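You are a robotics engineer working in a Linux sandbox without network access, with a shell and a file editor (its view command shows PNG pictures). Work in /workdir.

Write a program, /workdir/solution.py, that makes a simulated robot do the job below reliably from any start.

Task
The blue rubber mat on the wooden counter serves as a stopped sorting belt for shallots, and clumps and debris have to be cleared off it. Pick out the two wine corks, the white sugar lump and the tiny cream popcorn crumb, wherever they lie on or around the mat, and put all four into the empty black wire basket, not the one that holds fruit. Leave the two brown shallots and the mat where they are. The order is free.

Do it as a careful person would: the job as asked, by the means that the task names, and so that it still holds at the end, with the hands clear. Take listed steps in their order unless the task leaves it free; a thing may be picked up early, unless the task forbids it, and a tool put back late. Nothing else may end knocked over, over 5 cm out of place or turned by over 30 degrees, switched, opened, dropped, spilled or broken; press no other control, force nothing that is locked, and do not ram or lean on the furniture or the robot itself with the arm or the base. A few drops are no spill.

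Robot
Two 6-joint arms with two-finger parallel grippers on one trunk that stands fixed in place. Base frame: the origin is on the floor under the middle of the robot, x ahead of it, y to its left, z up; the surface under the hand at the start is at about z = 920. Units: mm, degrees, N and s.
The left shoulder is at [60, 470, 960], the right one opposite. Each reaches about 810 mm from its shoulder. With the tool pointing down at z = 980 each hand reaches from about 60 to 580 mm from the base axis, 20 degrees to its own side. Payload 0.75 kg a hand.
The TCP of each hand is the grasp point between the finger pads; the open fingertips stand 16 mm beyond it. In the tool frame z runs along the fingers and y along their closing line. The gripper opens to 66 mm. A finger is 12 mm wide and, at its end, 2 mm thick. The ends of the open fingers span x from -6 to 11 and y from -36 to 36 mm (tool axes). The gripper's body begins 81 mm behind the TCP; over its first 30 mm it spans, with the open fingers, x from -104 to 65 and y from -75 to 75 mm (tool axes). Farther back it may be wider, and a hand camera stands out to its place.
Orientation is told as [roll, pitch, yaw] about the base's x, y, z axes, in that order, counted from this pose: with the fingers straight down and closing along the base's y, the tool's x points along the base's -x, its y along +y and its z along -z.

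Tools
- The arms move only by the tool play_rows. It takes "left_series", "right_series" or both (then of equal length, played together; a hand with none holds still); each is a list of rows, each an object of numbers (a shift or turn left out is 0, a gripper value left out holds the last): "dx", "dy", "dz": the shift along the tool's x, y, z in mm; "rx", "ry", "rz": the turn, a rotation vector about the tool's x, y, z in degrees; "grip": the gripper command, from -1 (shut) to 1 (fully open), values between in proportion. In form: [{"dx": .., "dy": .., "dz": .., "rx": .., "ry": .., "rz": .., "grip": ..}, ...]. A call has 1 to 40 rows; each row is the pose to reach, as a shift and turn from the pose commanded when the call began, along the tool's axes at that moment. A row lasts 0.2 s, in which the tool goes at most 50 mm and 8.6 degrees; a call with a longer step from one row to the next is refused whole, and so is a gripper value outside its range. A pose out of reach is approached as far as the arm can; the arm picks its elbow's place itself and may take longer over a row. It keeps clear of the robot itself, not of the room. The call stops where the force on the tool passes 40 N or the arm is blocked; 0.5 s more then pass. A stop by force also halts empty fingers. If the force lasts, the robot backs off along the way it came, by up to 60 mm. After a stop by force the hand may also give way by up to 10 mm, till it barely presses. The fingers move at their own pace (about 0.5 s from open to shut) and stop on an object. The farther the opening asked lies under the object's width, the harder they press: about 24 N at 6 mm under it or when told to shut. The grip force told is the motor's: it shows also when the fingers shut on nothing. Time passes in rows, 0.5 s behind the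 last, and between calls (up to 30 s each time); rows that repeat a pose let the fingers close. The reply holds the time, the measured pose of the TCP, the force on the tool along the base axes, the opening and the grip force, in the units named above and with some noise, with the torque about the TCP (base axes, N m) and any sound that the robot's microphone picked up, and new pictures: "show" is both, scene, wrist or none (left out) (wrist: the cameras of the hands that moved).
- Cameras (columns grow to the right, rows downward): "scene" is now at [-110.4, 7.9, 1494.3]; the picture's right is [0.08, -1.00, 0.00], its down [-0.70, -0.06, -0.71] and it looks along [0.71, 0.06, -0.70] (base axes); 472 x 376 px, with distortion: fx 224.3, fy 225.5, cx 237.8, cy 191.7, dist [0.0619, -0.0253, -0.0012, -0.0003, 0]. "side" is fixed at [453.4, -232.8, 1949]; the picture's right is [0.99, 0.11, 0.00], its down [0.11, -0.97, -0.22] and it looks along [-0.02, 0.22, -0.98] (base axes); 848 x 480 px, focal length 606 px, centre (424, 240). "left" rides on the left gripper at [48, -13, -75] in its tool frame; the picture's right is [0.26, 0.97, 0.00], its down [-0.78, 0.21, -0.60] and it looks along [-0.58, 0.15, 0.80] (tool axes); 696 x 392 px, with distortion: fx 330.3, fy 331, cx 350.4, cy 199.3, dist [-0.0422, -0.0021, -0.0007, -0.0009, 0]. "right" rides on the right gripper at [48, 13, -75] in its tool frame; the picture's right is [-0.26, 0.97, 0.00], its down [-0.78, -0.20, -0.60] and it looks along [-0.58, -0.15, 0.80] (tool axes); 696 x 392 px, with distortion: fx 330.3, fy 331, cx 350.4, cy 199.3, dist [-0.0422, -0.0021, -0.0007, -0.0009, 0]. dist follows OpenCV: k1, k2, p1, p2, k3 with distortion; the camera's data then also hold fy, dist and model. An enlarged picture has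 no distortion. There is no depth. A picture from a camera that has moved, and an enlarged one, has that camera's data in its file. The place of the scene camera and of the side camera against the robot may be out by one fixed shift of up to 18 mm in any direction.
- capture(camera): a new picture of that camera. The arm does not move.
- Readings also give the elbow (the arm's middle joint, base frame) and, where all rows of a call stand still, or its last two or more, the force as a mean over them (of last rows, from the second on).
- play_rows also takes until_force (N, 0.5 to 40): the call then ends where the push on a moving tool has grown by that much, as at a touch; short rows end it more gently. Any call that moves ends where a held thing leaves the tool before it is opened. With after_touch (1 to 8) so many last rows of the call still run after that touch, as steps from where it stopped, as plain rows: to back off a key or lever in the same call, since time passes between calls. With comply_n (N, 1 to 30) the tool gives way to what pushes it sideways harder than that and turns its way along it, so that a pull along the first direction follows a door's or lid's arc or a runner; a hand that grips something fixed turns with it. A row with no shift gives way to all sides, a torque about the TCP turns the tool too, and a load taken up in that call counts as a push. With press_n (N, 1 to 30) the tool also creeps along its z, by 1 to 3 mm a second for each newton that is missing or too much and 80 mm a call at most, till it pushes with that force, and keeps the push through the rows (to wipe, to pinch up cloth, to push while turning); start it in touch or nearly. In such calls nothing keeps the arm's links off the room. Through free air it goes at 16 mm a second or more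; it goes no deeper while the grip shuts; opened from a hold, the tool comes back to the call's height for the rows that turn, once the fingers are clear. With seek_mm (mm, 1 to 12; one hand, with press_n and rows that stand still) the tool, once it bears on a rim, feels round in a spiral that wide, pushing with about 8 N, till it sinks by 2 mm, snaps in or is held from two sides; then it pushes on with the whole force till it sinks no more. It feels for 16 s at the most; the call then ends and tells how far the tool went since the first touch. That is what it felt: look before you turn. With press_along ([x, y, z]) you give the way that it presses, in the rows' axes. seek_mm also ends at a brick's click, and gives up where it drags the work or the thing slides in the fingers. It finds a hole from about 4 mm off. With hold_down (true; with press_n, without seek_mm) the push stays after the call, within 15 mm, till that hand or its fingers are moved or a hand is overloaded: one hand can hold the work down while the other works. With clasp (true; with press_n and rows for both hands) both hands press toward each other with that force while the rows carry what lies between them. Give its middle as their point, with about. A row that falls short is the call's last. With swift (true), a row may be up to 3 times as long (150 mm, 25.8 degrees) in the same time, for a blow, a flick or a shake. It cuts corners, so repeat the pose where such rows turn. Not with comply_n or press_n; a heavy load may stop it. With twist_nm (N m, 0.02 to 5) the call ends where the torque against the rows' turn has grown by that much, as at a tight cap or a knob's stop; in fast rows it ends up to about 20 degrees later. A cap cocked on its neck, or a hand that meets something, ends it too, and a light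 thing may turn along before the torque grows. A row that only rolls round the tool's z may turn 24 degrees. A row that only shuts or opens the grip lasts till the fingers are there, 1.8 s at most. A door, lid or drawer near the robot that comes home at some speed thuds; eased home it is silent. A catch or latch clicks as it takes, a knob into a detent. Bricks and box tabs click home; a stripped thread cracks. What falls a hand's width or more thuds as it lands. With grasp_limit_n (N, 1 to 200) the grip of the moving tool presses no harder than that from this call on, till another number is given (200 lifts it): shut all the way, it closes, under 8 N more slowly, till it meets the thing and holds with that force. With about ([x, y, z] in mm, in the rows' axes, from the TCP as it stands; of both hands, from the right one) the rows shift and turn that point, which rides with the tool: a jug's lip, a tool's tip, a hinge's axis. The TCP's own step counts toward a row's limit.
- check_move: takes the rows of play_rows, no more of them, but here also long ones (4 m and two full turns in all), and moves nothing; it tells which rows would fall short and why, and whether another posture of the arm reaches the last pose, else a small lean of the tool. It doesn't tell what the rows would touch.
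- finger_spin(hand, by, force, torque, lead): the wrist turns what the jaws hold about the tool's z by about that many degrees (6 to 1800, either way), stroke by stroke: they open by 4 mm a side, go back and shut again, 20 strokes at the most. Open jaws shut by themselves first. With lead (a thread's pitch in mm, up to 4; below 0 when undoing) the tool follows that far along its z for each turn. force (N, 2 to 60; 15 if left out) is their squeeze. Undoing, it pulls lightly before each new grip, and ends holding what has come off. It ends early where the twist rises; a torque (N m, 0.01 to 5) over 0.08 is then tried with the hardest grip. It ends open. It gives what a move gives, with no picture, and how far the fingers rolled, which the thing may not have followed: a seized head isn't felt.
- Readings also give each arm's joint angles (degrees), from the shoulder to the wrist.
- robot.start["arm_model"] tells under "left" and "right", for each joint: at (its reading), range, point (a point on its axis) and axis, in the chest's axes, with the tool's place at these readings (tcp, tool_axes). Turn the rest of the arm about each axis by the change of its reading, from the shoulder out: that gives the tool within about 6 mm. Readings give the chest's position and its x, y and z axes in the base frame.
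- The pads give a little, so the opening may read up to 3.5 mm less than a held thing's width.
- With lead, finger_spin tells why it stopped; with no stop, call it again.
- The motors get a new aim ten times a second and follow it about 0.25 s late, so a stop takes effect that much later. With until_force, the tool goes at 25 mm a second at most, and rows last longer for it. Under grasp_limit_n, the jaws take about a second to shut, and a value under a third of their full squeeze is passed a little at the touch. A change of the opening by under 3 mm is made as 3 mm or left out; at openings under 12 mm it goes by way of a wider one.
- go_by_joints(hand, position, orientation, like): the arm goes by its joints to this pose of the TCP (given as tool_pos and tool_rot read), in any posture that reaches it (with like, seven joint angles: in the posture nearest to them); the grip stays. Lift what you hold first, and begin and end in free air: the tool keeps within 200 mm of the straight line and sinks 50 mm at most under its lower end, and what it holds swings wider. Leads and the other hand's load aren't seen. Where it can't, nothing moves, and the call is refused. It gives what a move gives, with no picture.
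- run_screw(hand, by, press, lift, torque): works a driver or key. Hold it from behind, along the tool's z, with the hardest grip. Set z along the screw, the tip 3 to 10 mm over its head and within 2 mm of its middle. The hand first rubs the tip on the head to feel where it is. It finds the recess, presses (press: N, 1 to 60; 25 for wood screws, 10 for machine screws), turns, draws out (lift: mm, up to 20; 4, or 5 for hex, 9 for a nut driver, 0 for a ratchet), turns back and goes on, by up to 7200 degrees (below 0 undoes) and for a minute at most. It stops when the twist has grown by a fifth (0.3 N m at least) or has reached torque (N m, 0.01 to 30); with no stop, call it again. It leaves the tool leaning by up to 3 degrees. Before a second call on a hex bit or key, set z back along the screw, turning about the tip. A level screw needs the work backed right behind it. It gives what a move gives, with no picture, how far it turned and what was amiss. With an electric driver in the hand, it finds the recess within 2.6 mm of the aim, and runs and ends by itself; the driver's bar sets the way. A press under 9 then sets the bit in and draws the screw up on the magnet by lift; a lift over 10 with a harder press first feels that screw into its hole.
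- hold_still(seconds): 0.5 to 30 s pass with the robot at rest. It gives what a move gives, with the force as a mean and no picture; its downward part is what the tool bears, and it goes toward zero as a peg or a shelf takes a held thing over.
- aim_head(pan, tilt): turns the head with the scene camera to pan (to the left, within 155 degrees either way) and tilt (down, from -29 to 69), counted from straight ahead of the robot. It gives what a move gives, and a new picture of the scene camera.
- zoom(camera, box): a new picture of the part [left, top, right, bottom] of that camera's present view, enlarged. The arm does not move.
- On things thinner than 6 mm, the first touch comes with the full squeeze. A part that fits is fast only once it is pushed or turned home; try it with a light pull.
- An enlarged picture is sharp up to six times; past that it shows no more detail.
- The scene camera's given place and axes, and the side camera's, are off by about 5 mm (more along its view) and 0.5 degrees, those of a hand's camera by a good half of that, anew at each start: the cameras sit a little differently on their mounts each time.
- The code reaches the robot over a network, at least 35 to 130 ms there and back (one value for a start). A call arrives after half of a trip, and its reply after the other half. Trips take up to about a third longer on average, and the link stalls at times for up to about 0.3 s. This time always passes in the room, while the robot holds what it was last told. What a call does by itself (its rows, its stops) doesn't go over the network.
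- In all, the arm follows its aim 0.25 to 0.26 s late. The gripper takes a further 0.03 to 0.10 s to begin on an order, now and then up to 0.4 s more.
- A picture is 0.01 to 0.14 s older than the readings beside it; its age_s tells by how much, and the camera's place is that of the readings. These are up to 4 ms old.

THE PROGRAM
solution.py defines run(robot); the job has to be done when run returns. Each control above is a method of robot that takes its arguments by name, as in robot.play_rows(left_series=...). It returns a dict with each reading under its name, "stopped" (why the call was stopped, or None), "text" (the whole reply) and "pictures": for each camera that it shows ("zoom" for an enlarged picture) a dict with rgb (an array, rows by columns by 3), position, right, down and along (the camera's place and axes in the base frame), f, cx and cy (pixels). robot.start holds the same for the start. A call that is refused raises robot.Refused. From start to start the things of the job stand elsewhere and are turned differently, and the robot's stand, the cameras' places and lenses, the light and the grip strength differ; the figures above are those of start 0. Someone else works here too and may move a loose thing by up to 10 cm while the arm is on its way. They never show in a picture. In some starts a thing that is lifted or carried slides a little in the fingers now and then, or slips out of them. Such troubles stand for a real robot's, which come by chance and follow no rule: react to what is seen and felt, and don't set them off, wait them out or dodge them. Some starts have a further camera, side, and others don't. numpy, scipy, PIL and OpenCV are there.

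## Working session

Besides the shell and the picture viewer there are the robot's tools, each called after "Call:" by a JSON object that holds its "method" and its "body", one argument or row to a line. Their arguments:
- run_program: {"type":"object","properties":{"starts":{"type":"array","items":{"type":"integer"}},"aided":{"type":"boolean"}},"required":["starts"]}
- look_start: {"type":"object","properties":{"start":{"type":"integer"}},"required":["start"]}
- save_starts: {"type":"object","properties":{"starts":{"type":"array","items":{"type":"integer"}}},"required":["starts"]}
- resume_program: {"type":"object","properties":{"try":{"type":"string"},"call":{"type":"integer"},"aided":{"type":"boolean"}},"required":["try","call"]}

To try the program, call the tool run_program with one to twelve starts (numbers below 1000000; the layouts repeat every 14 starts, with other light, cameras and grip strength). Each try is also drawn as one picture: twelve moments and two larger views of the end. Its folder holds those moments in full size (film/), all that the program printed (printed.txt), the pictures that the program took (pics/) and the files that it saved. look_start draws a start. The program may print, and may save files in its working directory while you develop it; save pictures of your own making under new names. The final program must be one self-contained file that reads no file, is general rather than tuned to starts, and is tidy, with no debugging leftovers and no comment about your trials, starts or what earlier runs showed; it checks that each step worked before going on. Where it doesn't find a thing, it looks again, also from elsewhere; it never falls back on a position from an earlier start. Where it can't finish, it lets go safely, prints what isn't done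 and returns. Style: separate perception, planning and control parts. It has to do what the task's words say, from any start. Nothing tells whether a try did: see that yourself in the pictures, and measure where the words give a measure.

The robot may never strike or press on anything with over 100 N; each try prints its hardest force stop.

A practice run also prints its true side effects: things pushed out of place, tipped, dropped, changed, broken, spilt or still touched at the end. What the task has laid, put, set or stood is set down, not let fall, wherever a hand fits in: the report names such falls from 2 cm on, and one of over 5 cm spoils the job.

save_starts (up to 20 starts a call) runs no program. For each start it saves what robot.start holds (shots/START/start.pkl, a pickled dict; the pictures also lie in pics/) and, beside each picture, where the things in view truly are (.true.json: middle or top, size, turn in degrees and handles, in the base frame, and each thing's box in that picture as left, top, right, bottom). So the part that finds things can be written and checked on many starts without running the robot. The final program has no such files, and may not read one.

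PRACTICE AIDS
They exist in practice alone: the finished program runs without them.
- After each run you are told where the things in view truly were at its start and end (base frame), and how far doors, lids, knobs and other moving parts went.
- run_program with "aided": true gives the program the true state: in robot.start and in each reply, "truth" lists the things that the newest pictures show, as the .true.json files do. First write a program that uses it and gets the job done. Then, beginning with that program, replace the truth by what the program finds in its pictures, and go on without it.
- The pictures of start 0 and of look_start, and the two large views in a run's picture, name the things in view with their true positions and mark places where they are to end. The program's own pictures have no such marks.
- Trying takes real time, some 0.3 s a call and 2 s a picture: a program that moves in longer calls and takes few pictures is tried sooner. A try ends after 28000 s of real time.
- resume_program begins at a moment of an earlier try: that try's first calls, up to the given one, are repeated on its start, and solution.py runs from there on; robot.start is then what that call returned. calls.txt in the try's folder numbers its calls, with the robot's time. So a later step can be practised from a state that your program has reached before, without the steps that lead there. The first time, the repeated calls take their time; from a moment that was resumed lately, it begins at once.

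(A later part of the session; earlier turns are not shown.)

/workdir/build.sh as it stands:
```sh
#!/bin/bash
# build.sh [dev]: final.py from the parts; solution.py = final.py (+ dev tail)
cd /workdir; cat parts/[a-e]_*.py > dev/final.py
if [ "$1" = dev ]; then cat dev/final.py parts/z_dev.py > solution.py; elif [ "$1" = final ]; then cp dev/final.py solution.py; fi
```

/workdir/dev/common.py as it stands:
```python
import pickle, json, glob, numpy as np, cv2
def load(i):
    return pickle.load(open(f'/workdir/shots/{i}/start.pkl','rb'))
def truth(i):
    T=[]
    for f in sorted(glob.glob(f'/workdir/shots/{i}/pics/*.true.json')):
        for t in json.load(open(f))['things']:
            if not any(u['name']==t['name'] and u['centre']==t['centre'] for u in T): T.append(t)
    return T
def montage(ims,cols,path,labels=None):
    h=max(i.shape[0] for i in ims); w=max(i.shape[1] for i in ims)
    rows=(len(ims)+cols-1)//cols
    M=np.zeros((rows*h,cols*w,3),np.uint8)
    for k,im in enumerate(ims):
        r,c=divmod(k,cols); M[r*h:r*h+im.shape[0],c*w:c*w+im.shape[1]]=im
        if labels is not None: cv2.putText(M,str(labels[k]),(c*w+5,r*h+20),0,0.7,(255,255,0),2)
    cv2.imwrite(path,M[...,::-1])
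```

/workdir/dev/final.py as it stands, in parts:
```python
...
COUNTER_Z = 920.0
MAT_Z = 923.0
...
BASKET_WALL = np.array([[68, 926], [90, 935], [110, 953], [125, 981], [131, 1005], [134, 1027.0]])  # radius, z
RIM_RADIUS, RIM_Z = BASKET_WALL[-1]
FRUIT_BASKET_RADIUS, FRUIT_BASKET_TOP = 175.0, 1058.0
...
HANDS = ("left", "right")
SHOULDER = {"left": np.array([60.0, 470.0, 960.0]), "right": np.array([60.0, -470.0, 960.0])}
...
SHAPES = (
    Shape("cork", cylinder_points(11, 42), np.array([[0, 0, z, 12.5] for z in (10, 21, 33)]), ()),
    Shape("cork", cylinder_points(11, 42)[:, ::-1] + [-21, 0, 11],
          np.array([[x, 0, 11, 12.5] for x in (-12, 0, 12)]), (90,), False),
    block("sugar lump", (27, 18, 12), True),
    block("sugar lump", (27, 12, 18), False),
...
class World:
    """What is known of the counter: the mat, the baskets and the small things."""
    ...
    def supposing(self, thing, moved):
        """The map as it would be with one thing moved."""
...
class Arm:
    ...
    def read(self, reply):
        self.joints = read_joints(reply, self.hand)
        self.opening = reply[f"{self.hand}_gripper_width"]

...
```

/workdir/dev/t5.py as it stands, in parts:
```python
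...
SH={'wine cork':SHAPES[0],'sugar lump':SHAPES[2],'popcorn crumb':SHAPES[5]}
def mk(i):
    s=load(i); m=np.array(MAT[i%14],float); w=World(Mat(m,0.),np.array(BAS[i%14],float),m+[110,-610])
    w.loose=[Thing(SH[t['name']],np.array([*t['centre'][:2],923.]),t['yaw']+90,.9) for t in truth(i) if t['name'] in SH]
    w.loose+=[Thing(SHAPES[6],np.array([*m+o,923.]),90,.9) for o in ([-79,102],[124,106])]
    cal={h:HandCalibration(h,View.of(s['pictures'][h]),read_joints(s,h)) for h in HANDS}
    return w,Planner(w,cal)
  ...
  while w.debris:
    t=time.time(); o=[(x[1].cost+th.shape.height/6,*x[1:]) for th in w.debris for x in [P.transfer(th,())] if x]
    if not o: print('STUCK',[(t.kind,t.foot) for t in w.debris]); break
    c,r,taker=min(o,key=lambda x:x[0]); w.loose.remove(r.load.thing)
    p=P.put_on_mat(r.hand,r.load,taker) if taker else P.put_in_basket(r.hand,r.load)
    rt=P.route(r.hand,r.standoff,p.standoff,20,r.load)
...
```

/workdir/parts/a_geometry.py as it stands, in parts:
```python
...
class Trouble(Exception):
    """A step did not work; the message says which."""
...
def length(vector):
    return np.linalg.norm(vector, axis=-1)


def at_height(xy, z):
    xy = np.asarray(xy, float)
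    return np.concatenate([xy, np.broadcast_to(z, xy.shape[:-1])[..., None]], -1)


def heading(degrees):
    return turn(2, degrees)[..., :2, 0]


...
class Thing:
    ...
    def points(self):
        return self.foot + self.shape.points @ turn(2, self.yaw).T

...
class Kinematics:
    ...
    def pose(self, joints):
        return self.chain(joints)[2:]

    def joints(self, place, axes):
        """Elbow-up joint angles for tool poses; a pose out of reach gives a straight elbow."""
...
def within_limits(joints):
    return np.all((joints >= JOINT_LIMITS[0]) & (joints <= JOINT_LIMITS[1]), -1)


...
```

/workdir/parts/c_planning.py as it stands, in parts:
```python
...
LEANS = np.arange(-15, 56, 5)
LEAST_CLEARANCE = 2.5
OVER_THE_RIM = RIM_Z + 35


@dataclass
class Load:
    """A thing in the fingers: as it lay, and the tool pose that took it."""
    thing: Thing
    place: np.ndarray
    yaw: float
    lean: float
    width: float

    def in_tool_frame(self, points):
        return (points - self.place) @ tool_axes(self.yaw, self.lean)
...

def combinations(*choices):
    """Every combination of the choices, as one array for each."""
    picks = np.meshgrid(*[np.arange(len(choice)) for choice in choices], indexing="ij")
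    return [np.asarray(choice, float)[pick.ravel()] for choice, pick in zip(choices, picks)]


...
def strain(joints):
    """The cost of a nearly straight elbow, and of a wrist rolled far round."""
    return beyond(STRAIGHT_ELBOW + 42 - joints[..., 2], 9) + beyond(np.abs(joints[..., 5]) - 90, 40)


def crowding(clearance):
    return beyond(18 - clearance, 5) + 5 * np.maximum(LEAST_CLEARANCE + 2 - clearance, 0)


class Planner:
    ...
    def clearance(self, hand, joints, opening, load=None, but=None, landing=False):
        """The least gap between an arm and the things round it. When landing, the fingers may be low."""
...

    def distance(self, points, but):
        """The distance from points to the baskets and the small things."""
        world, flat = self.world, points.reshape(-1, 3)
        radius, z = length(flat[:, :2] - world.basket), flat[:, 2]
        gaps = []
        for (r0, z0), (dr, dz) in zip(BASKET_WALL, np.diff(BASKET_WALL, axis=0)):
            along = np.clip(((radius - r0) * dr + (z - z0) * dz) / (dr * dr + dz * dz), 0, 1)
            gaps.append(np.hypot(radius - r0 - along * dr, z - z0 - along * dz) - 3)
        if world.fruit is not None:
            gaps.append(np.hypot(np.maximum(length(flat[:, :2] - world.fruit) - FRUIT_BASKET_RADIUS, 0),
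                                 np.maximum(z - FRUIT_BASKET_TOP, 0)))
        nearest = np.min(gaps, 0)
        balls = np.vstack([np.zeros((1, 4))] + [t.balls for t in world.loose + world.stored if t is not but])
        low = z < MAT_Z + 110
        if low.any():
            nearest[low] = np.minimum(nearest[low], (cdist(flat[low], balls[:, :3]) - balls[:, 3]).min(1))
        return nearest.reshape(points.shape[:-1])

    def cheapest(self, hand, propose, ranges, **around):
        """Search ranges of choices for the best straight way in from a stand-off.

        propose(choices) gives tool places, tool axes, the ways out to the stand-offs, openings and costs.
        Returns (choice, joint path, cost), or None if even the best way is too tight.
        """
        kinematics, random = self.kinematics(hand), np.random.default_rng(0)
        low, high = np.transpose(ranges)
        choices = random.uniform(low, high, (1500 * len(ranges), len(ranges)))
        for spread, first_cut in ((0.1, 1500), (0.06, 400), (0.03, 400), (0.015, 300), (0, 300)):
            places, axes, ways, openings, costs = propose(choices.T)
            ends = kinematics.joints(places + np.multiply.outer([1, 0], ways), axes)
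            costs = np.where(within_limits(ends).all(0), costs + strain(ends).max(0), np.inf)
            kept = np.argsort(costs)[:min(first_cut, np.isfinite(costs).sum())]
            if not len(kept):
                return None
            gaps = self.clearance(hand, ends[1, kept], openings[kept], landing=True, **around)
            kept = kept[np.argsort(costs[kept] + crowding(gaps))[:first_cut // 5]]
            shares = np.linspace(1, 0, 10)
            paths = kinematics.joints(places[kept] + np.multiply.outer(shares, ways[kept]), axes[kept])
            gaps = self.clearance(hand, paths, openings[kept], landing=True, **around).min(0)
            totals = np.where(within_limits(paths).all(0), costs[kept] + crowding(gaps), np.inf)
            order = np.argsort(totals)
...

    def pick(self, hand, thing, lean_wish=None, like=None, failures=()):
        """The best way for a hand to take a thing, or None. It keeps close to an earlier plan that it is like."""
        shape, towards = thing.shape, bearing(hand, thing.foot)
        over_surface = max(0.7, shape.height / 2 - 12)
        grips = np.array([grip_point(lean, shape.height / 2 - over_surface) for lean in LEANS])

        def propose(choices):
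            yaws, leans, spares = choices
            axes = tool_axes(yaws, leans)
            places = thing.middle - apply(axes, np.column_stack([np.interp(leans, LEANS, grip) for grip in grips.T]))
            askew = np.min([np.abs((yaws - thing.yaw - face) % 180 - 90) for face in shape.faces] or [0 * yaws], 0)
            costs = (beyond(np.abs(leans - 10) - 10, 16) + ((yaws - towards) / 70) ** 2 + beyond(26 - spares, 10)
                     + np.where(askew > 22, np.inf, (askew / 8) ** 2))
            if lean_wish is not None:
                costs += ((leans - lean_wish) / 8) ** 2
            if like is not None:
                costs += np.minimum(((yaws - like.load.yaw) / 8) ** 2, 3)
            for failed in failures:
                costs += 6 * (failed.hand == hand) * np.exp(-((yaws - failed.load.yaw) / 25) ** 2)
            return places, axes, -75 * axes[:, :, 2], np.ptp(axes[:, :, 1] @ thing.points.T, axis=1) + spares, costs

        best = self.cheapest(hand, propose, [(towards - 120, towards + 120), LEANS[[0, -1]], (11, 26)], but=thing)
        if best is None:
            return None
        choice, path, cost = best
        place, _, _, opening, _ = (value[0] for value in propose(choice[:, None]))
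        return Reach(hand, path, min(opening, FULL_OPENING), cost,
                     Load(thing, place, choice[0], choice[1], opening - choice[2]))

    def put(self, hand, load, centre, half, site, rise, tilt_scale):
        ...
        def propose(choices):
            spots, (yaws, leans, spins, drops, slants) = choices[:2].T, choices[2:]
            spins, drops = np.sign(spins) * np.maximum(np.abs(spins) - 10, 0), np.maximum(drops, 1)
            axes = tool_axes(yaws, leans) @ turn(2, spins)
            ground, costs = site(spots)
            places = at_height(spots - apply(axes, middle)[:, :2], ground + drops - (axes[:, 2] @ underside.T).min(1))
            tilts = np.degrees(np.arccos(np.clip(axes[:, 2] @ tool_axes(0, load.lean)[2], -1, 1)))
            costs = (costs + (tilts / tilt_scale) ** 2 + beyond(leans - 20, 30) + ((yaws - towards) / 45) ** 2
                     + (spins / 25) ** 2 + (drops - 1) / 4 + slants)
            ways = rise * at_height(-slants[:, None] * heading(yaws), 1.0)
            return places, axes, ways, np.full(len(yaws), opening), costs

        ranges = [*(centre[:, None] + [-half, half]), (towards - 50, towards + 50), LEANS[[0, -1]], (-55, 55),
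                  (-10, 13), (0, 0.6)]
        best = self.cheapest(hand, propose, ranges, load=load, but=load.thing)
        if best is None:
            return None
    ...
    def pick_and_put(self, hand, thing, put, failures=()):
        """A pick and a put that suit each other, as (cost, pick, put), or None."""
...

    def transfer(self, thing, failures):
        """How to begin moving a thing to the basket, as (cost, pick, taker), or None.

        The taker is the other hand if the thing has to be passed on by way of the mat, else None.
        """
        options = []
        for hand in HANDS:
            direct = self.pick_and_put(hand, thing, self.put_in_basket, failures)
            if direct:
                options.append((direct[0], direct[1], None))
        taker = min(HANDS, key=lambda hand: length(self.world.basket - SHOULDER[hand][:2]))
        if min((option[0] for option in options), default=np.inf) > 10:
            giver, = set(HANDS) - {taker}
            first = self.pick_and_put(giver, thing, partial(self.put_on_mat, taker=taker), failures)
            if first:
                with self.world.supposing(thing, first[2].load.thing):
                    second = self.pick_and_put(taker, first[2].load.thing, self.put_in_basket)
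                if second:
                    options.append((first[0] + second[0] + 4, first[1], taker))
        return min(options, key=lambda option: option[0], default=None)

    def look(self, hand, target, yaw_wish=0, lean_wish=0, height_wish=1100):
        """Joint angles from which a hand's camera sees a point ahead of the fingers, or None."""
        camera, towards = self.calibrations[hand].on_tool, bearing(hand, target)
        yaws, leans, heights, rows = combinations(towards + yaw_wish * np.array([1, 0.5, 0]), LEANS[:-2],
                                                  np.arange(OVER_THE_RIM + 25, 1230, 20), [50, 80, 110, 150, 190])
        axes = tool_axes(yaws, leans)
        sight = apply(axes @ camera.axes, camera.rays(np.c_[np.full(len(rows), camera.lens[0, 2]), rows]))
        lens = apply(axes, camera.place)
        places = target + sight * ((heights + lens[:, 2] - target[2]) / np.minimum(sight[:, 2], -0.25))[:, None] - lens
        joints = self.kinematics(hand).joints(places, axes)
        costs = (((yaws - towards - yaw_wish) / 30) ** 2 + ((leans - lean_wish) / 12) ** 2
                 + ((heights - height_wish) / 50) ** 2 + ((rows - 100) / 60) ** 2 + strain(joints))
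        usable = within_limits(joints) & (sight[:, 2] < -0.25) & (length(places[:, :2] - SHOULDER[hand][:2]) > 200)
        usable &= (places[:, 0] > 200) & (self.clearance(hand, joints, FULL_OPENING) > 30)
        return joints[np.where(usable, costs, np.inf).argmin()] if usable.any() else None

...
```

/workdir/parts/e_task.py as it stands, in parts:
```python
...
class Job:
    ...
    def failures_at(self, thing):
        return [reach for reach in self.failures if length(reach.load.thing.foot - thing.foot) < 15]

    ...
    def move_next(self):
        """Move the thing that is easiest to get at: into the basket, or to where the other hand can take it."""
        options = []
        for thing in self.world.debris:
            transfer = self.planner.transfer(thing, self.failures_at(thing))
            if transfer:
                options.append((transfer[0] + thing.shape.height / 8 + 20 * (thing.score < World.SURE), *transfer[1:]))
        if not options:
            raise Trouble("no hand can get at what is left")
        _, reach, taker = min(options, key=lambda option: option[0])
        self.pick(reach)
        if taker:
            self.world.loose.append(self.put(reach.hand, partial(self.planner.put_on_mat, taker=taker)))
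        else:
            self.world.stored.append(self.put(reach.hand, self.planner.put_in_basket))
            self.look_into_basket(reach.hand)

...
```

```bash
cd /workdir/parts; python3 - <<'E'
c=open('c_planning.py').read()
i=c.index('    def distance('); j=c.index('    def pick(self')
c=c[:i]+'''    def distance(self, points, but):
        """The distance from points to the baskets and the small things. Things in the basket may be brushed."""
        world = self.world
        x, y, z = flat = points.reshape(-1, 3).T
        cells = np.clip(2 * np.array([np.hypot(x - world.basket[0], y - world.basket[1]), z - COUNTER_Z]), 0, 599)
        nearest = WALL_DISTANCE[tuple(cells.astype(int))]
        if world.fruit is not None:
            aside = np.hypot(x - world.fruit[0], y - world.fruit[1]) - FRUIT_BASKET_RADIUS
            nearest = np.minimum(nearest, np.maximum(aside, z - FRUIT_BASKET_TOP))
        balls = np.vstack([np.zeros((1, 4))] + [thing.balls for thing in world.loose if thing is not but]
                          + [thing.balls - [0, 0, 0, 4] for thing in world.stored])
        low = z < MAT_Z + 95
        if low.any():
            nearest[low] = np.minimum(nearest[low], (cdist(balls[:, :3], flat.T[low]) - balls[:, 3:]).min(0))
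        return nearest.reshape(points.shape[:-1])

    def cheapest(self, hand, propose, ranges, way_in, **around):
        """Search ranges of choices for the best tool pose with a clear way to it.

        propose(choices) gives tool places, tool axes, openings and costs; way_in(joints) gives the paths
        to such poses. Returns (choice, joint path, cost), or None if even the best is too tight.
        """
        kinematics, random = self.kinematics(hand), np.random.default_rng(0)
        low, high = np.transpose(ranges)
        choices = random.uniform(low, high, (50 * 2 ** len(ranges) + 1000, len(ranges)))
        for spread, first_cut in ((0.1, 800), (0.06, 300), (0.03, 300), (0.015, 200), (0, 200)):
            places, axes, openings, costs = propose(choices.T)
            ends = kinematics.joints(places, axes)
            guesses = np.where(within_limits(ends), costs + strain(ends), np.inf)
            kept = np.argsort(guesses)[:min(first_cut, np.isfinite(guesses).sum())]
            if not len(kept):
                return None
            gaps = self.clearance(hand, ends[kept], openings[kept], landing=True, **around)
            kept = kept[np.argsort(guesses[kept] + crowding(gaps))[:first_cut // 6]]
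            paths = way_in(ends[kept])
            gaps = self.clearance(hand, paths, openings[kept], landing=True, **around).min(0)
            totals = np.where(within_limits(paths).all(0), costs[kept] + strain(paths).max(0) + crowding(gaps), np.inf)
            order = np.argsort(totals)
            leaders = choices[kept[order[:12]]]
            offspring = np.repeat(leaders, 40, 0) + random.normal(0, spread * (high - low), (40 * len(leaders), len(low)))
            choices = np.vstack([leaders, np.clip(offspring, low, high)])
        best = order[0]
        if gaps[best] < LEAST_CLEARANCE or not np.isfinite(totals[best]):
            return None
        return leaders[0], paths[:, best], totals[best]

'''+c[j:]
c=c.replace('''            return places, axes, -75 * axes[:, :, 2], np.ptp(axes[:, :, 1] @ thing.points.T, axis=1) + spares, costs

        best = self.cheapest(hand, propose, [(towards - 120, towards + 120), LEANS[[0, -1]], (11, 26)], but=thing)
''','''            return places, axes, np.ptp(axes[:, :, 1] @ thing.points.T, axis=1) + spares, costs

        def along_the_fingers(joints):
            places, axes = self.kinematics(hand).pose(joints)
            return self.kinematics(hand).joints(places - np.multiply.outer(75 * WAY_IN, axes[:, :, 2]), axes)

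        ranges = [(towards - 120, towards + 120), LEANS[[0, -1]], (11, 26)]
        best = self.cheapest(hand, propose, ranges, along_the_fingers, but=thing)
''').replace("place, _, _, opening, _ =","place, _, opening, _ =")
c=c.replace("(yaws, leans, spins, drops, slants)","(yaws, leans, spins, drops)").replace('''(drops - 1) / 4 + slants)
            ways = rise * at_height(-slants[:, None] * heading(yaws), 1.0)
            return places, axes, ways, np.full(len(yaws), opening), costs

        ranges = [*(centre[:, None] + [-half, half]), (towards - 50, towards + 50), LEANS[[0, -1]], (-55, 55),
                  (-10, 13), (0, 0.6)]
        best = self.cheapest(hand, propose, ranges, load=load, but=load.thing)
''','''(drops - 1) / 4)
            return places, axes, np.full(len(yaws), opening), costs

        def by_the_shoulder(joints):
            swing = np.degrees(np.arcsin(rise / length(centre - SHOULDER[hand][:2])))
            return joints - np.multiply.outer(swing * WAY_IN, np.eye(6)[[1]])

        ranges = [*(centre[:, None] + [-half, half]), (towards - 50, towards + 50), LEANS[[0, -1]], (-55, 55), (-10, 13)]
        best = self.cheapest(hand, propose, ranges, by_the_shoulder, load=load, but=load.thing)
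''')
c=c.replace('''OVER_THE_RIM = RIM_Z + 35
''','''OVER_THE_RIM = RIM_Z + 35
WAY_IN = np.linspace(1, 0, 10) ** 1.2  # the share of an approach that is still to go at each of its points


def wall_distances():
    """The distance to the wire basket's wall, by radius and by height over the counter, in half millimetres."""
    free = np.ones((600, 600), np.uint8)
    cv2.polylines(free, [np.round(2 * (BASKET_WALL - [0, COUNTER_Z]))[:, ::-1].astype(np.int32)], False, 0)
    return ndimage.distance_transform_edt(free) / 2 - 3


WALL_DISTANCE = wall_distances()
''')
i=c.index('    def transfer('); j=c.index('    def look(')
c=c[:i]+'''    def transfer(self, thing, failures):
        """How to begin moving a thing to the basket, or None."""
        taker, giver = sorted(HANDS, key=lambda hand: length(self.world.basket - SHOULDER[hand][:2]))
        options = []
        for hand in (taker, giver):
            direct = self.pick_and_put(hand, thing, self.put_in_basket, failures)
            if direct:
                options.append(Transfer(direct[1], None, direct[0], direct[1].cost))
                if hand == taker and direct[1].cost < 4:
                    return options[0]
        first = self.pick_and_put(giver, thing, partial(self.put_on_mat, taker=taker), failures)
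        if first and length(first[2].load.thing.foot - thing.foot) > 30:
            with self.world.supposing(thing, first[2].load.thing):
                second = self.pick_and_put(taker, first[2].load.thing, self.put_in_basket)
            if second:
                options.append(Transfer(first[1], taker, first[1].cost + second[0] + 5, first[1].cost + second[1].cost))
        return min(options, key=lambda option: option.cost, default=None)

    def next_transfer(self, things, failures_at):
        """The first transfer that is easy, or else the least hard. Low things go first: they leave most room."""
        options = []
        for thing in sorted(things, key=lambda thing: (thing.score < World.SURE, thing.shape.height,
                                                       length(thing.foot[:2] - self.world.basket))):
            option = self.transfer(thing, failures_at(thing))
            if option and option.difficulty < 7:
                return option
            options += [option] if option else []
        return min(options, key=lambda option: option.difficulty, default=None)

'''+c[j:]
c=c.replace('''def combinations(''','''@dataclass
class Transfer:
    pick: Reach
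    taker: str  # the hand for which the thing is set down on the mat, or None if it goes to the basket
    cost: float
    difficulty: float  # the share of the cost that comes from where the thing lies


def combinations(''',1)
open('c_planning.py','w').write(c)
e=open('e_task.py').read()
i=e.index("        options = []\n        for thing in self.world.debris"); j=e.index("        self.pick(reach)")
e=e[:i]+'''        transfer = self.planner.next_transfer(self.world.debris, self.failures_at)
        if transfer is None:
            raise Trouble("no hand can get at what is left")
        reach, taker = transfer.pick, transfer.taker
'''+e[j:]
open('e_task.py','w').write(e)
E
cd ..; ./build.sh; cd dev; python3 - <<'E'
t=open('t5.py').read()
i=t.index("    t=time.time(); o="); j=t.index("    p=P.put_on_mat")
t=t[:i]+'''    t=time.time(); o=P.next_transfer(w.debris,lambda t:())
    if not o: print('STUCK',[(t.kind,t.foot) for t in w.debris]); break
    r,taker=o.pick,o.taker; w.loose.remove(r.load.thing)
'''+t[j:]
t=t.replace("    w.loose+=[Thing(SHAPES[6]","    if i%14 in EX: w.loose.append(Thing(SHAPES[5],np.array([*EX[i%14],923.]),0,.9))\n    w.loose+=[Thing(SHAPES[6]").replace("def mk(i)","EX={9:(562,57),6:(410,30),10:(400,80)}\ndef mk(i)")
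open('t5.py','w').write(t)
E
export OMP_NUM_THREADS=1 OPENBLAS_NUM_THREADS=1; (python3 t5.py 0 2 3 4  > /tmp/o1 2>&1 &  python3 t5.py 5 8 13 > /tmp/o2 2>&1; wait); cat /tmp/o1 /tmp/o2
```

```text
== layout 0
popco [367.  99.] r yaw  25 lean 32 bend 39 c  1.2 gap 15 -> BAS [25. 16.] r yaw   0 lean 30 bend 63 c  0.3 gap 25 spin -0 low 1 [1084. 1089. 1089.] 0.3s
sugar [385. 190.] l yaw  -1 lean 12 bend 84 c  0.0 gap 30 -> mat [-123. -123.] l yaw   2 lean 12 bend 77 c  0.1 gap 29 spin 0 low 1 [1015. 1040. 1003.] 0.7s
sugar [297.  52.] r yaw -34 lean 20 bend 48 c  0.2 gap 50 -> BAS [-10.  22.] r yaw  -7 lean 20 bend 57 c  0.6 gap 17 spin 1 low 1 [1084. 1084. 1084.] 0.3s
cork [569. 147.] l yaw  -0 lean 21 bend 42 c  0.0 gap 61 -> mat [-120. -124.] l yaw   1 lean 20 bend 84 c  0.1 gap 28 spin 0 low 1 [1020. 1012. 1012.] 0.6s
cork [300.  51.] r yaw  -0 lean 19 bend 51 c  0.0 gap 52 -> BAS [ 20. -21.] r yaw   5 lean 19 bend 54 c  0.5 gap 18 spin -0 low 1 [1083. 1092. 1092.] 0.3s
cork [330. 129.] r yaw   0 lean 34 bend 40 c  0.8 gap 49 -> BAS [-19. -22.] r yaw -18 lean 17 bend 63 c  3.2 gap 14 spin 2 low 1 [1082. 1086. 1086.] 0.4s
== layout 2
popco [463. 173.] l yaw  -0 lean 27 bend 88 c  0.3 gap 51 -> mat [-109. -137.] l yaw  12 lean 32 bend 34 c  5.6 gap 15 spin -4 low 1 [1009. 1003. 1003.] 0.9s
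popco [516. -12.] r yaw  14 lean 30 bend 40 c  0.6 gap 17 -> BAS [21. -8.] r yaw  -1 lean 44 bend 26 c  9.2 gap 11 spin 7 low 8 [1081. 1091. 1091.] 0.5s
sugar [666. 183.] l yaw -35 lean 44 bend 37 c  3.1 gap 23 -> mat [-113. -137.] l yaw  13 lean 41 bend 50 c  4.8 gap 17 spin -3 low 1 [ 995. 1083. 1004.] 0.6s
sugar [512. -12.] r yaw   7 lean 29 bend 41 c  2.3 gap 13 -> BAS [22. 18.] r yaw   3 lean 49 bend 28 c 10.4 gap 10 spin 2 low 8 [1081. 1097. 1097.] 0.4s
cork [462.  19.] r yaw   0 lean 28 bend 41 c  0.2 gap 59 -> BAS [ 25. -27.] r yaw -11 lean 49 bend 32 c  9.9 gap  9 spin -6 low 5 [1084. 1100. 1100.] 0.4s
cork [568. 128.] l yaw   1 lean 22 bend 42 c  0.0 gap 34 -> mat [-138. -115.] l yaw  -0 lean 24 bend 37 c  4.1 gap 66 spin 0 low 1 [1020. 1010. 1010.] 0.8s
cork [487.  10.] r yaw   1 lean 30 bend 40 c  0.4 gap 56 -> BAS [ 0. 33.] r yaw  16 lean 51 bend 30 c 11.2 gap 10 spin -2 low 11 [1084. 1106. 1106.] 0.4s
== layout 3
popco [487. 204.] l yaw  22 lean 21 bend 76 c  0.2 gap 17 -> mat [-137. -136.] l yaw  -0 lean 21 bend 56 c  3.0 gap 40 spin -0 low 1 [1012. 1003. 1003.] 0.9s
popco [442.  39.] r yaw -17 lean 28 bend 41 c  0.3 gap 18 -> BAS [ 24. -11.] r yaw   1 lean 34 bend 40 c  0.8 gap 18 spin 0 low 1 [1081. 1085. 1085.] 0.5s
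sugar [534.  80.] l yaw  26 lean 24 bend 41 c  0.2 gap 24 -> mat [-137. -137.] l yaw  -0 lean 23 bend 60 c  3.0 gap 46 spin 0 low 1 [1011. 1003. 1003.] 0.9s
sugar [442.  38.] r yaw -15 lean 29 bend 44 c  0.6 gap 17 -> BAS [ 3. 27.] r yaw   6 lean 35 bend 39 c  0.9 gap 17 spin 0 low 1 [1080. 1087. 1087.] 0.5s
cork [592.  56.] l yaw -14 lean 40 bend 39 c  1.7 gap 17 -> mat [-137. -137.] l yaw   1 lean 40 bend 77 c  3.5 gap 40 spin 0 low 1 [1007. 1011. 1011.] 0.6s
cork [442.  38.] r yaw -17 lean 29 bend 40 c  0.4 gap 18 -> BAS [ -2. -24.] r yaw -11 lean 27 bend 38 c  2.0 gap 13 spin 2 low 1 [1083. 1088. 1088.] 0.3s
cork [541. 195.] l yaw  -0 lean 14 bend 47 c  0.0 gap 38 -> mat [-135. -135.] l yaw   1 lean 13 bend 43 c  3.0 gap 31 spin -0 low 1 [1023. 1011. 1011.] 0.8s
cork [444.  40.] r yaw -18 lean 30 bend 40 c  0.5 gap 18 -> BAS [38.  8.] r yaw  -1 lean 43 bend 40 c  3.5 gap 12 spin 1 low 1 [1083. 1101. 1101.] 0.3s
== layout 4
popco [382. 150.] l yaw  -8 lean 33 bend103 c  0.9 gap 18 -> BAS [ 25. -10.] l yaw   5 lean 41 bend 33 c  2.4 gap 16 spin -6 low 2 [1040. 1086. 1086.] 0.7s
sugar [381. 218.] l yaw -23 lean 36 bend113 c  1.4 gap 17 -> BAS [ -6. -30.] l yaw  -9 lean 41 bend 31 c  3.8 gap 13 spin -0 low 1 [1003. 1087. 1087.] 0.6s
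cork [422.  86.] l yaw  23 lean 32 bend 80 c  1.1 gap 15 -> BAS [19. 16.] l yaw  13 lean 37 bend 33 c  3.6 gap 12 spin -0 low 1 [1082. 1091. 1091.] 0.6s
cork [464. 128.] l yaw  -0 lean 16 bend 60 c  0.0 gap 56 -> mat [-124. -115.] l yaw   0 lean 16 bend 80 c  0.3 gap 30 spin 0 low 1 [1022. 1011. 1011.] 0.7s
cork [307.  60.] r yaw -58 lean 31 bend 40 c  1.3 gap 17 -> BAS [-25.  11.] r yaw  -3 lean 21 bend 83 c  1.6 gap 15 spin -0 low 1 [1082. 1090. 1090.] 0.3s
== layout 5
popco [573. 224.] l yaw  -0 lean 13 bend 42 c  0.0 gap 38 -> mat [-147. -147.] l yaw  -1 lean 13 bend 79 c  8.1 gap 55 spin -0 low 1 [1014. 1003. 1003.] 0.6s
popco [395. 128.] r yaw   0 lean 40 bend 39 c  1.7 gap 31 -> BAS [25. -3.] r yaw  -5 lean 43 bend 26 c  6.1 gap 12 spin 7 low 2 [1082. 1086. 1086.] 0.3s
sugar [574. 134.] l yaw  13 lean 47 bend 73 c  4.8 gap 12 -> mat [-146. -146.] l yaw  -9 lean 44 bend107 c  8.9 gap 24 spin -0 low 1 [ 992. 1003. 1003.] 0.6s
sugar [396. 129.] r yaw -17 lean 42 bend 38 c  2.2 gap 27 -> BAS [13. 24.] r yaw   7 lean 49 bend 31 c  7.6 gap 11 spin 2 low 13 [1085. 1099. 1099.] 0.3s
cork [618. 129.] l yaw -33 lean 40 bend 38 c  2.1 gap 16 -> mat [-146. -147.] l yaw  -1 lean 39 bend101 c  8.6 gap 41 spin -0 low 1 [1008. 1012. 1012.] 0.7s
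cork [396. 128.] r yaw   0 lean 42 bend 38 c  2.1 gap 35 -> BAS [ 16. -23.] r yaw -21 lean 46 bend 31 c  7.8 gap  8 spin 0 low 4 [1083. 1094. 1094.] 0.5s
cork [485. 278.] l yaw   0 lean  1 bend 56 c  0.0 gap 40 -> mat [-148. -148.] l yaw  -3 lean  1 bend 64 c  8.1 gap 28 spin 0 low 1 [1023. 1010. 1010.] 0.8s
cork [394. 127.] r yaw   0 lean 41 bend 38 c  1.9 gap 37 -> BAS [44. -7.] r yaw  -6 lean 53 bend 30 c  9.3 gap  8 spin 2 low 1 [1084. 1100. 1100.] 0.5s
== layout 8
cork [428.  76.] r yaw  -0 lean 34 bend 40 c  0.9 gap 49 -> BAS [ 21. -17.] r yaw  -9 lean 47 bend 25 c  9.1 gap 10 spin 0 low 3 [1082. 1096. 1096.] 1.3s
popco [496. 248.] l yaw   0 lean 16 bend 75 c  0.0 gap 20 -> mat [-146. -146.] l yaw   0 lean 17 bend 60 c  6.8 gap 63 spin 0 low 1 [1014. 1003. 1003.] 0.8s
popco [449.  79.] r yaw  -0 lean 36 bend 39 c  1.1 gap 37 -> BAS [ 5. 32.] r yaw   5 lean 50 bend 26 c 15.8 gap  8 spin 21 low 17 [1084. 1099. 1099.] 0.4s
cork [600. 210.] l yaw  -0 lean 20 bend 42 c  0.0 gap 71 -> mat [-145. -145.] l yaw  -3 lean 20 bend 63 c  6.8 gap 71 spin -0 low 1 [1021. 1011. 1011.] 1.4s
cork [450.  80.] r yaw  -0 lean 38 bend 39 c  1.5 gap 42 -> BAS [-2. 21.] r yaw  10 lean 49 bend 26 c 14.1 gap  7 spin 10 low 13 [1085. 1106. 1106.] 0.5s
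sugar [678. 117.] l yaw  21 lean 52 bend 36 c 14.2 gap  8 -> mat [-144. -144.] l yaw  10 lean 48 bend 92 c  7.9 gap 18 spin 0 low 1 [ 987. 1002. 1002.] 0.6s
sugar [451.  81.] r yaw  21 lean 46 bend 47 c  3.3 gap 20 -> BAS [21. 43.] r yaw   6 lean 55 bend 21 c 18.7 gap  7 spin -16 low 12 [1085. 1104. 1104.] 0.3s
== layout 13
popco [512. 299.] l yaw  -1 lean 13 bend 72 c  0.0 gap 18 -> mat [-140. -140.] l yaw   1 lean 13 bend 68 c  5.3 gap 18 spin 0 low 1 [1014. 1002. 1002.] 0.8s
popco [410.  89.] r yaw -35 lean 41 bend 39 c  2.0 gap 18 -> BAS [22. 20.] r yaw  -1 lean 37 bend 47 c  0.6 gap 24 spin -0 low 1 [1083. 1088. 1088.] 0.3s
sugar [551. 132.] l yaw   7 lean 33 bend 65 c  0.9 gap 16 -> BAS [22.  0.] l yaw   4 lean 48 bend 30 c 11.2 gap  9 spin -6 low 13 [1082. 1099. 1099.] 0.7s
cork [406. 230.] l yaw   0 lean  1 bend 70 c  0.0 gap 57 -> mat [-142. -142.] l yaw   1 lean  1 bend 49 c  5.3 gap 18 spin -0 low 1 [1023. 1010. 1010.] 0.7s
cork [408.  87.] r yaw -36 lean 43 bend 38 c  2.5 gap 17 -> BAS [-16.  26.] r yaw  17 lean 36 bend 51 c  1.4 gap 16 spin -0 low 1 [1121. 1093. 1093.] 0.3s
cork [562. 316.] l yaw  -0 lean 16 bend 62 c  0.0 gap 47 -> mat [-140. -140.] l yaw   5 lean 15 bend 68 c  5.3 gap 29 spin -0 low 1 [1022. 1011. 1011.] 0.7s
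cork [410.  89.] r yaw -36 lean 44 bend 38 c  2.7 gap 17 -> BAS [  0. -23.] r yaw   3 lean 25 bend 44 c  3.3 gap 14 spin 0 low 1 [1120. 1089. 1089.] 0.4s
```

```bash
cd /workdir; cat build.sh; wc -l parts/*; cat parts/a_geometry.py
```

```text
#!/bin/bash
# build.sh [dev]: final.py from the parts; solution.py = final.py (+ dev tail)
cd /workdir; cat parts/[a-e]_*.py > dev/final.py
if [ "$1" = dev ]; then cat dev/final.py parts/z_dev.py > solution.py; elif [ "$1" = final ]; then cp dev/final.py solution.py; fi
  271 parts/a_geometry.py
  479 parts/b_perception.py
  329 parts/c_planning.py
  122 parts/d_control.py
  234 parts/e_task.py
 1435 total
"""Clear two corks, a sugar lump and a popcorn crumb off the mat into the empty wire basket.

The mat's known square is the common reference: the head camera and both arms are calibrated
against its edges, and all places are kept in that frame. What the hand at the basket cannot
reach, the other hand sets down for it on the mat. Units are mm, degrees and N.
"""
from collections import Counter
from contextlib import contextmanager
from dataclasses import dataclass, replace
from functools import partial
from itertools import product

import cv2
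import numpy as np
from scipy import ndimage
from scipy.spatial.distance import cdist
from scipy.spatial.transform import Rotation


class Trouble(Exception):
    """A step did not work; the message says which."""


# ======================================================================================
# Models: the things, the arms and the gripper
# ======================================================================================

COUNTER_Z = 920.0
MAT_Z = 923.0
MAT_HALF = 180.0
BASKET_FLOOR_Z = 923.0
BASKET_FLOOR_RADIUS = 50.0
BASKET_WALL = np.array([[68, 926], [90, 935], [110, 953], [125, 981], [131, 1005], [134, 1027.0]])  # radius, z
RIM_RADIUS, RIM_Z = BASKET_WALL[-1]
FRUIT_BASKET_RADIUS, FRUIT_BASKET_TOP = 175.0, 1058.0
WANTED = Counter({"cork": 2, "sugar lump": 1, "popcorn crumb": 1})

HANDS = ("left", "right")
SHOULDER = {"left": np.array([60.0, 470.0, 960.0]), "right": np.array([60.0, -470.0, 960.0])}
JOINT_SIGNS = {"left": np.array([-1, 1, 1, -1, 1, -1]), "right": np.ones(6)}
ELBOW_OFFSET = np.array([60.0, 0.0, 300.0])
UPPER_ARM, FOREARM, WRIST_TO_TCP = np.linalg.norm(ELBOW_OFFSET), 300.0, 199.7
STRAIGHT_ELBOW = np.degrees(np.arctan2(ELBOW_OFFSET[0], ELBOW_OFFSET[2]))
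JOINT_LIMITS = np.array([[-120, -95, STRAIGHT_ELBOW + 19, -100, 15, -160], [120, 66, 165, 100, 121, 160]])
POINTING_DOWN = np.diag([-1.0, 1.0, -1.0])
FULL_OPENING = 66.0
FINGER_PROFILE = np.array([[-24, -40], [-2, 16], [9, 16], [27, -40.0]])  # tool x and z
FINGER_OUTLINE = np.array([[15.5, 13.6, -16], [8.9, 0.1, 16.7], [-1.1, -0.3, 15.8], [-12.1, 2.6, -16]])


def turn(axis, degrees):
    """Rotation matrices about x (0), y (1) or z (2), for an angle or an array of angles."""
    angle = np.radians(degrees)
    i, j = (axis + 1) % 3, (axis + 2) % 3
    matrix = np.zeros(np.shape(angle) + (3, 3))
    matrix[..., axis, axis] = 1
    matrix[..., i, i] = matrix[..., j, j] = np.cos(angle)
    matrix[..., j, i], matrix[..., i, j] = np.sin(angle), -np.sin(angle)
    return matrix


def rotation(vector):
    return Rotation.from_rotvec(vector, degrees=True).as_matrix()


def rotation_vector(matrix):
    return Rotation.from_matrix(matrix).as_rotvec(degrees=True)


def apply(matrix, vector):
    return (matrix @ np.asarray(vector, float)[..., None])[..., 0]


def transposed(matrix):
    return np.swapaxes(matrix, -1, -2)


def length(vector):
    return np.linalg.norm(vector, axis=-1)


def at_height(xy, z):
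    xy = np.asarray(xy, float)
    return np.concatenate([xy, np.broadcast_to(z, xy.shape[:-1])[..., None]], -1)


def heading(degrees):
    return turn(2, degrees)[..., :2, 0]


def circle(radius, count=24):
    return radius * heading(np.arange(count) * 360 / count)


def bearing(hand, xy):
    """The direction in which a place lies from a shoulder."""
    away = np.asarray(xy)[..., :2] - SHOULDER[hand][:2]
    return np.degrees(np.arctan2(away[..., 1], away[..., 0]))


def tool_axes(yaw, lean):
    """A tool with a level closing line whose fingers lean from straight down towards the yaw."""
    return turn(2, yaw) @ turn(1, -np.asarray(lean)) @ POINTING_DOWN


@dataclass(frozen=True, eq=False)
class Shape:
    """One way in which one kind of thing can rest, in a frame on the surface under its middle."""
    kind: str
    points: np.ndarray  # their convex hull is the thing
    balls: np.ndarray  # x, y, z and radius of balls that fill it
    faces: tuple  # directions along which it can be pinched; none for a round thing
    usual: bool = True

    @property
    def height(self):
        return self.points[:, 2].max()


def cylinder_points(radius, height):
    return np.vstack([at_height(circle(radius), z) for z in (0, height)])


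def block(kind, size, usual):
    corners = np.array(list(product((-0.5, 0.5), (-0.5, 0.5), (0, 1)))) * size
    balls = np.c_[(corners + [0, 0, size[2] / 2]) / 2, np.full(8, 7.0)]
    return Shape(kind, corners, balls, (0, 90), usual)


def egg(kind, size, faces):
    rings = [at_height(circle(np.cos(a), 16), np.sin(a) + 1) for a in np.linspace(-1.4, 1.4, 9)]
    reach = (size[0] - size[1]) / 2
    balls = [[x, 0, size[2] / 2, size[1] / 2 + 1] for x in np.unique([-reach, 0, reach])]
    return Shape(kind, np.vstack(rings) * size / 2, np.array(balls), faces)


SHAPES = (
    Shape("cork", cylinder_points(11, 42), np.array([[0, 0, z, 12.5] for z in (10, 21, 33)]), ()),
    Shape("cork", cylinder_points(11, 42)[:, ::-1] + [-21, 0, 11],
          np.array([[x, 0, 11, 12.5] for x in (-12, 0, 12)]), (90,), False),
    block("sugar lump", (27, 18, 12), True),
    block("sugar lump", (27, 12, 18), False),
    block("sugar lump", (18, 12, 27), False),
    egg("popcorn crumb", (11, 11, 11), ()),
    egg("shallot", (60, 32, 29), (90,)),
)


@dataclass(eq=False)
class Thing:
    shape: Shape
    foot: np.ndarray  # the point under its middle
    yaw: float = 0.0
    score: float = 0.0  # how well it matched its picture

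    @property
    def kind(self):
        return self.shape.kind

    @property
    def middle(self):
        return self.foot + [0, 0, self.shape.height / 2]

    @property
    def points(self):
        return self.foot + self.shape.points @ turn(2, self.yaw).T

    @property
    def balls(self):
        balls = self.shape.balls
        return np.c_[self.foot + balls[:, :3] @ turn(2, self.yaw).T, balls[:, 3]]


@dataclass
class Mat:
    centre: np.ndarray
    yaw: float

    def inset(self, xy):
        """How far places lie inside the nearest edge; negative off the mat."""
        local = (np.asarray(xy)[..., :2] - self.centre) @ turn(2, self.yaw)[:2, :2]
        return MAT_HALF - np.abs(local).max(-1)

    def surface_z(self, xy):
        return np.where(self.inset(xy) > 0, MAT_Z, COUNTER_Z)

    @property
    def normals(self):
        return heading(self.yaw + 90 * np.arange(4))

    def corners(self, margin=0.0):
        outward = self.normals + np.roll(self.normals, 1, 0)
        return at_height(self.centre + (MAT_HALF + margin) * outward, MAT_Z)


class Kinematics:
    """One arm's geometry. Its errors are six joint offsets, a shift and a tilt of the shoulder."""

    def __init__(self, hand, errors=np.zeros(11)):
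        self.hand = hand
        self.offsets = errors[:6]
        self.shoulder = SHOULDER[hand] + errors[6:9]
        self.base = rotation([errors[9], errors[10], 0])

    def chain(self, joints):
        """Elbow, wrist, TCP and tool axes, for joint angles of any batch shape."""
        q = np.moveaxis(joints + self.offsets, -1, 0)
        upper = self.base @ turn(2, q[0]) @ turn(1, q[1])
        fore = upper @ turn(1, q[2])
        axes = fore @ turn(2, q[3]) @ turn(1, q[4]) @ turn(2, q[5])
        elbow = self.shoulder + upper @ ELBOW_OFFSET
        wrist = elbow + FOREARM * fore[..., 2]
        return elbow, wrist, wrist + WRIST_TO_TCP * axes[..., 2], axes

    def pose(self, joints):
        return self.chain(joints)[2:]

    def joints(self, place, axes):
        """Elbow-up joint angles for tool poses; a pose out of reach gives a straight elbow."""
        wrist = (place - WRIST_TO_TCP * axes[..., 2] - self.shoulder) @ self.base
        x, y, z = np.moveaxis(wrist, -1, 0)
        cosine = (length(wrist) ** 2 - UPPER_ARM ** 2 - FOREARM ** 2) / (2 * UPPER_ARM * FOREARM)
        bend = np.arccos(np.clip(cosine, -1, 1))
        slope = np.arctan2(np.hypot(x, y), z) - np.arctan2(FOREARM * np.sin(bend), UPPER_ARM + FOREARM * np.cos(bend))
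        waist, slope, bend = np.degrees([np.arctan2(y, x), slope, bend])
        rest = transposed(self.base @ turn(2, waist) @ turn(1, slope + bend)) @ axes
        roll, pitch, spin = np.degrees([np.arctan2(rest[..., 1, 2], rest[..., 0, 2]),
                                        np.arccos(np.clip(rest[..., 2, 2], -1, 1)),
                                        np.arctan2(rest[..., 2, 1], -rest[..., 2, 0])])
        return np.stack([waist, slope - STRAIGHT_ELBOW, bend + STRAIGHT_ELBOW, roll, pitch, spin], -1) - self.offsets

    def subdivide(self, path, step, angle):
        """The joint path with points added, so that no step of the tool is longer or turns more."""
        places, axes = self.pose(np.asarray(path))
        turns = length(rotation_vector(transposed(axes[:-1]) @ axes[1:]))
        counts = np.ceil(np.maximum(length(np.diff(places, axis=0)) / step, turns / angle) + 1e-9).astype(int)
        pieces = [np.linspace(a, b, n + 1)[1:] for a, b, n in zip(path[:-1], path[1:], counts)]
        return np.vstack([path[0]] + pieces)


def within_limits(joints):
    return np.all((joints >= JOINT_LIMITS[0]) & (joints <= JOINT_LIMITS[1]), -1)


def finger_balls():
    """Balls that fill the finger on the +y side, with y counted from its pad."""
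    balls = []
    for z in (15, 10, 4, -4, -14, -26, -40, -55, -68):
        back = min(16 - z, 70)
        radius, half_width = min(1 + 0.165 * back, 13), 5.5 + 0.33 * back
        for side in (-1, 0, 1):
            balls.append([3.5 - 0.03 * back + side * (half_width - radius), 0.07 * back + radius, z, radius])
    return np.array(balls)


def body_balls(hand):
    """Balls that fill the gripper's rail, its camera, its counterpiece and the wrist."""
    camera_y = -15 if hand == "left" else 15
    return np.array([[1, y, -92, 21] for y in range(-58, 59, 29)]
                    + [[20, 0, -93, 19], [-18, 0, -93, 19], [57, camera_y, -84, 16], [45, camera_y, -108, 18]]
                    + [[-84, 0, -123, 33], [-48, 0, -130, 24]] + [[0, 0, z, 34] for z in (-130, -165, -200)], float)


FINGER_BALLS = finger_balls()
BODY_BALLS = {hand: body_balls(hand) for hand in HANDS}


def both_fingers(points, opening):
    """Points given for one finger, on both fingers at these openings, in the tool frame."""
    one = points + np.multiply.outer(np.asarray(opening) / 2, [[0, 1, 0]])
    return np.concatenate([one, one * [1, -1, 1]], -2)
```

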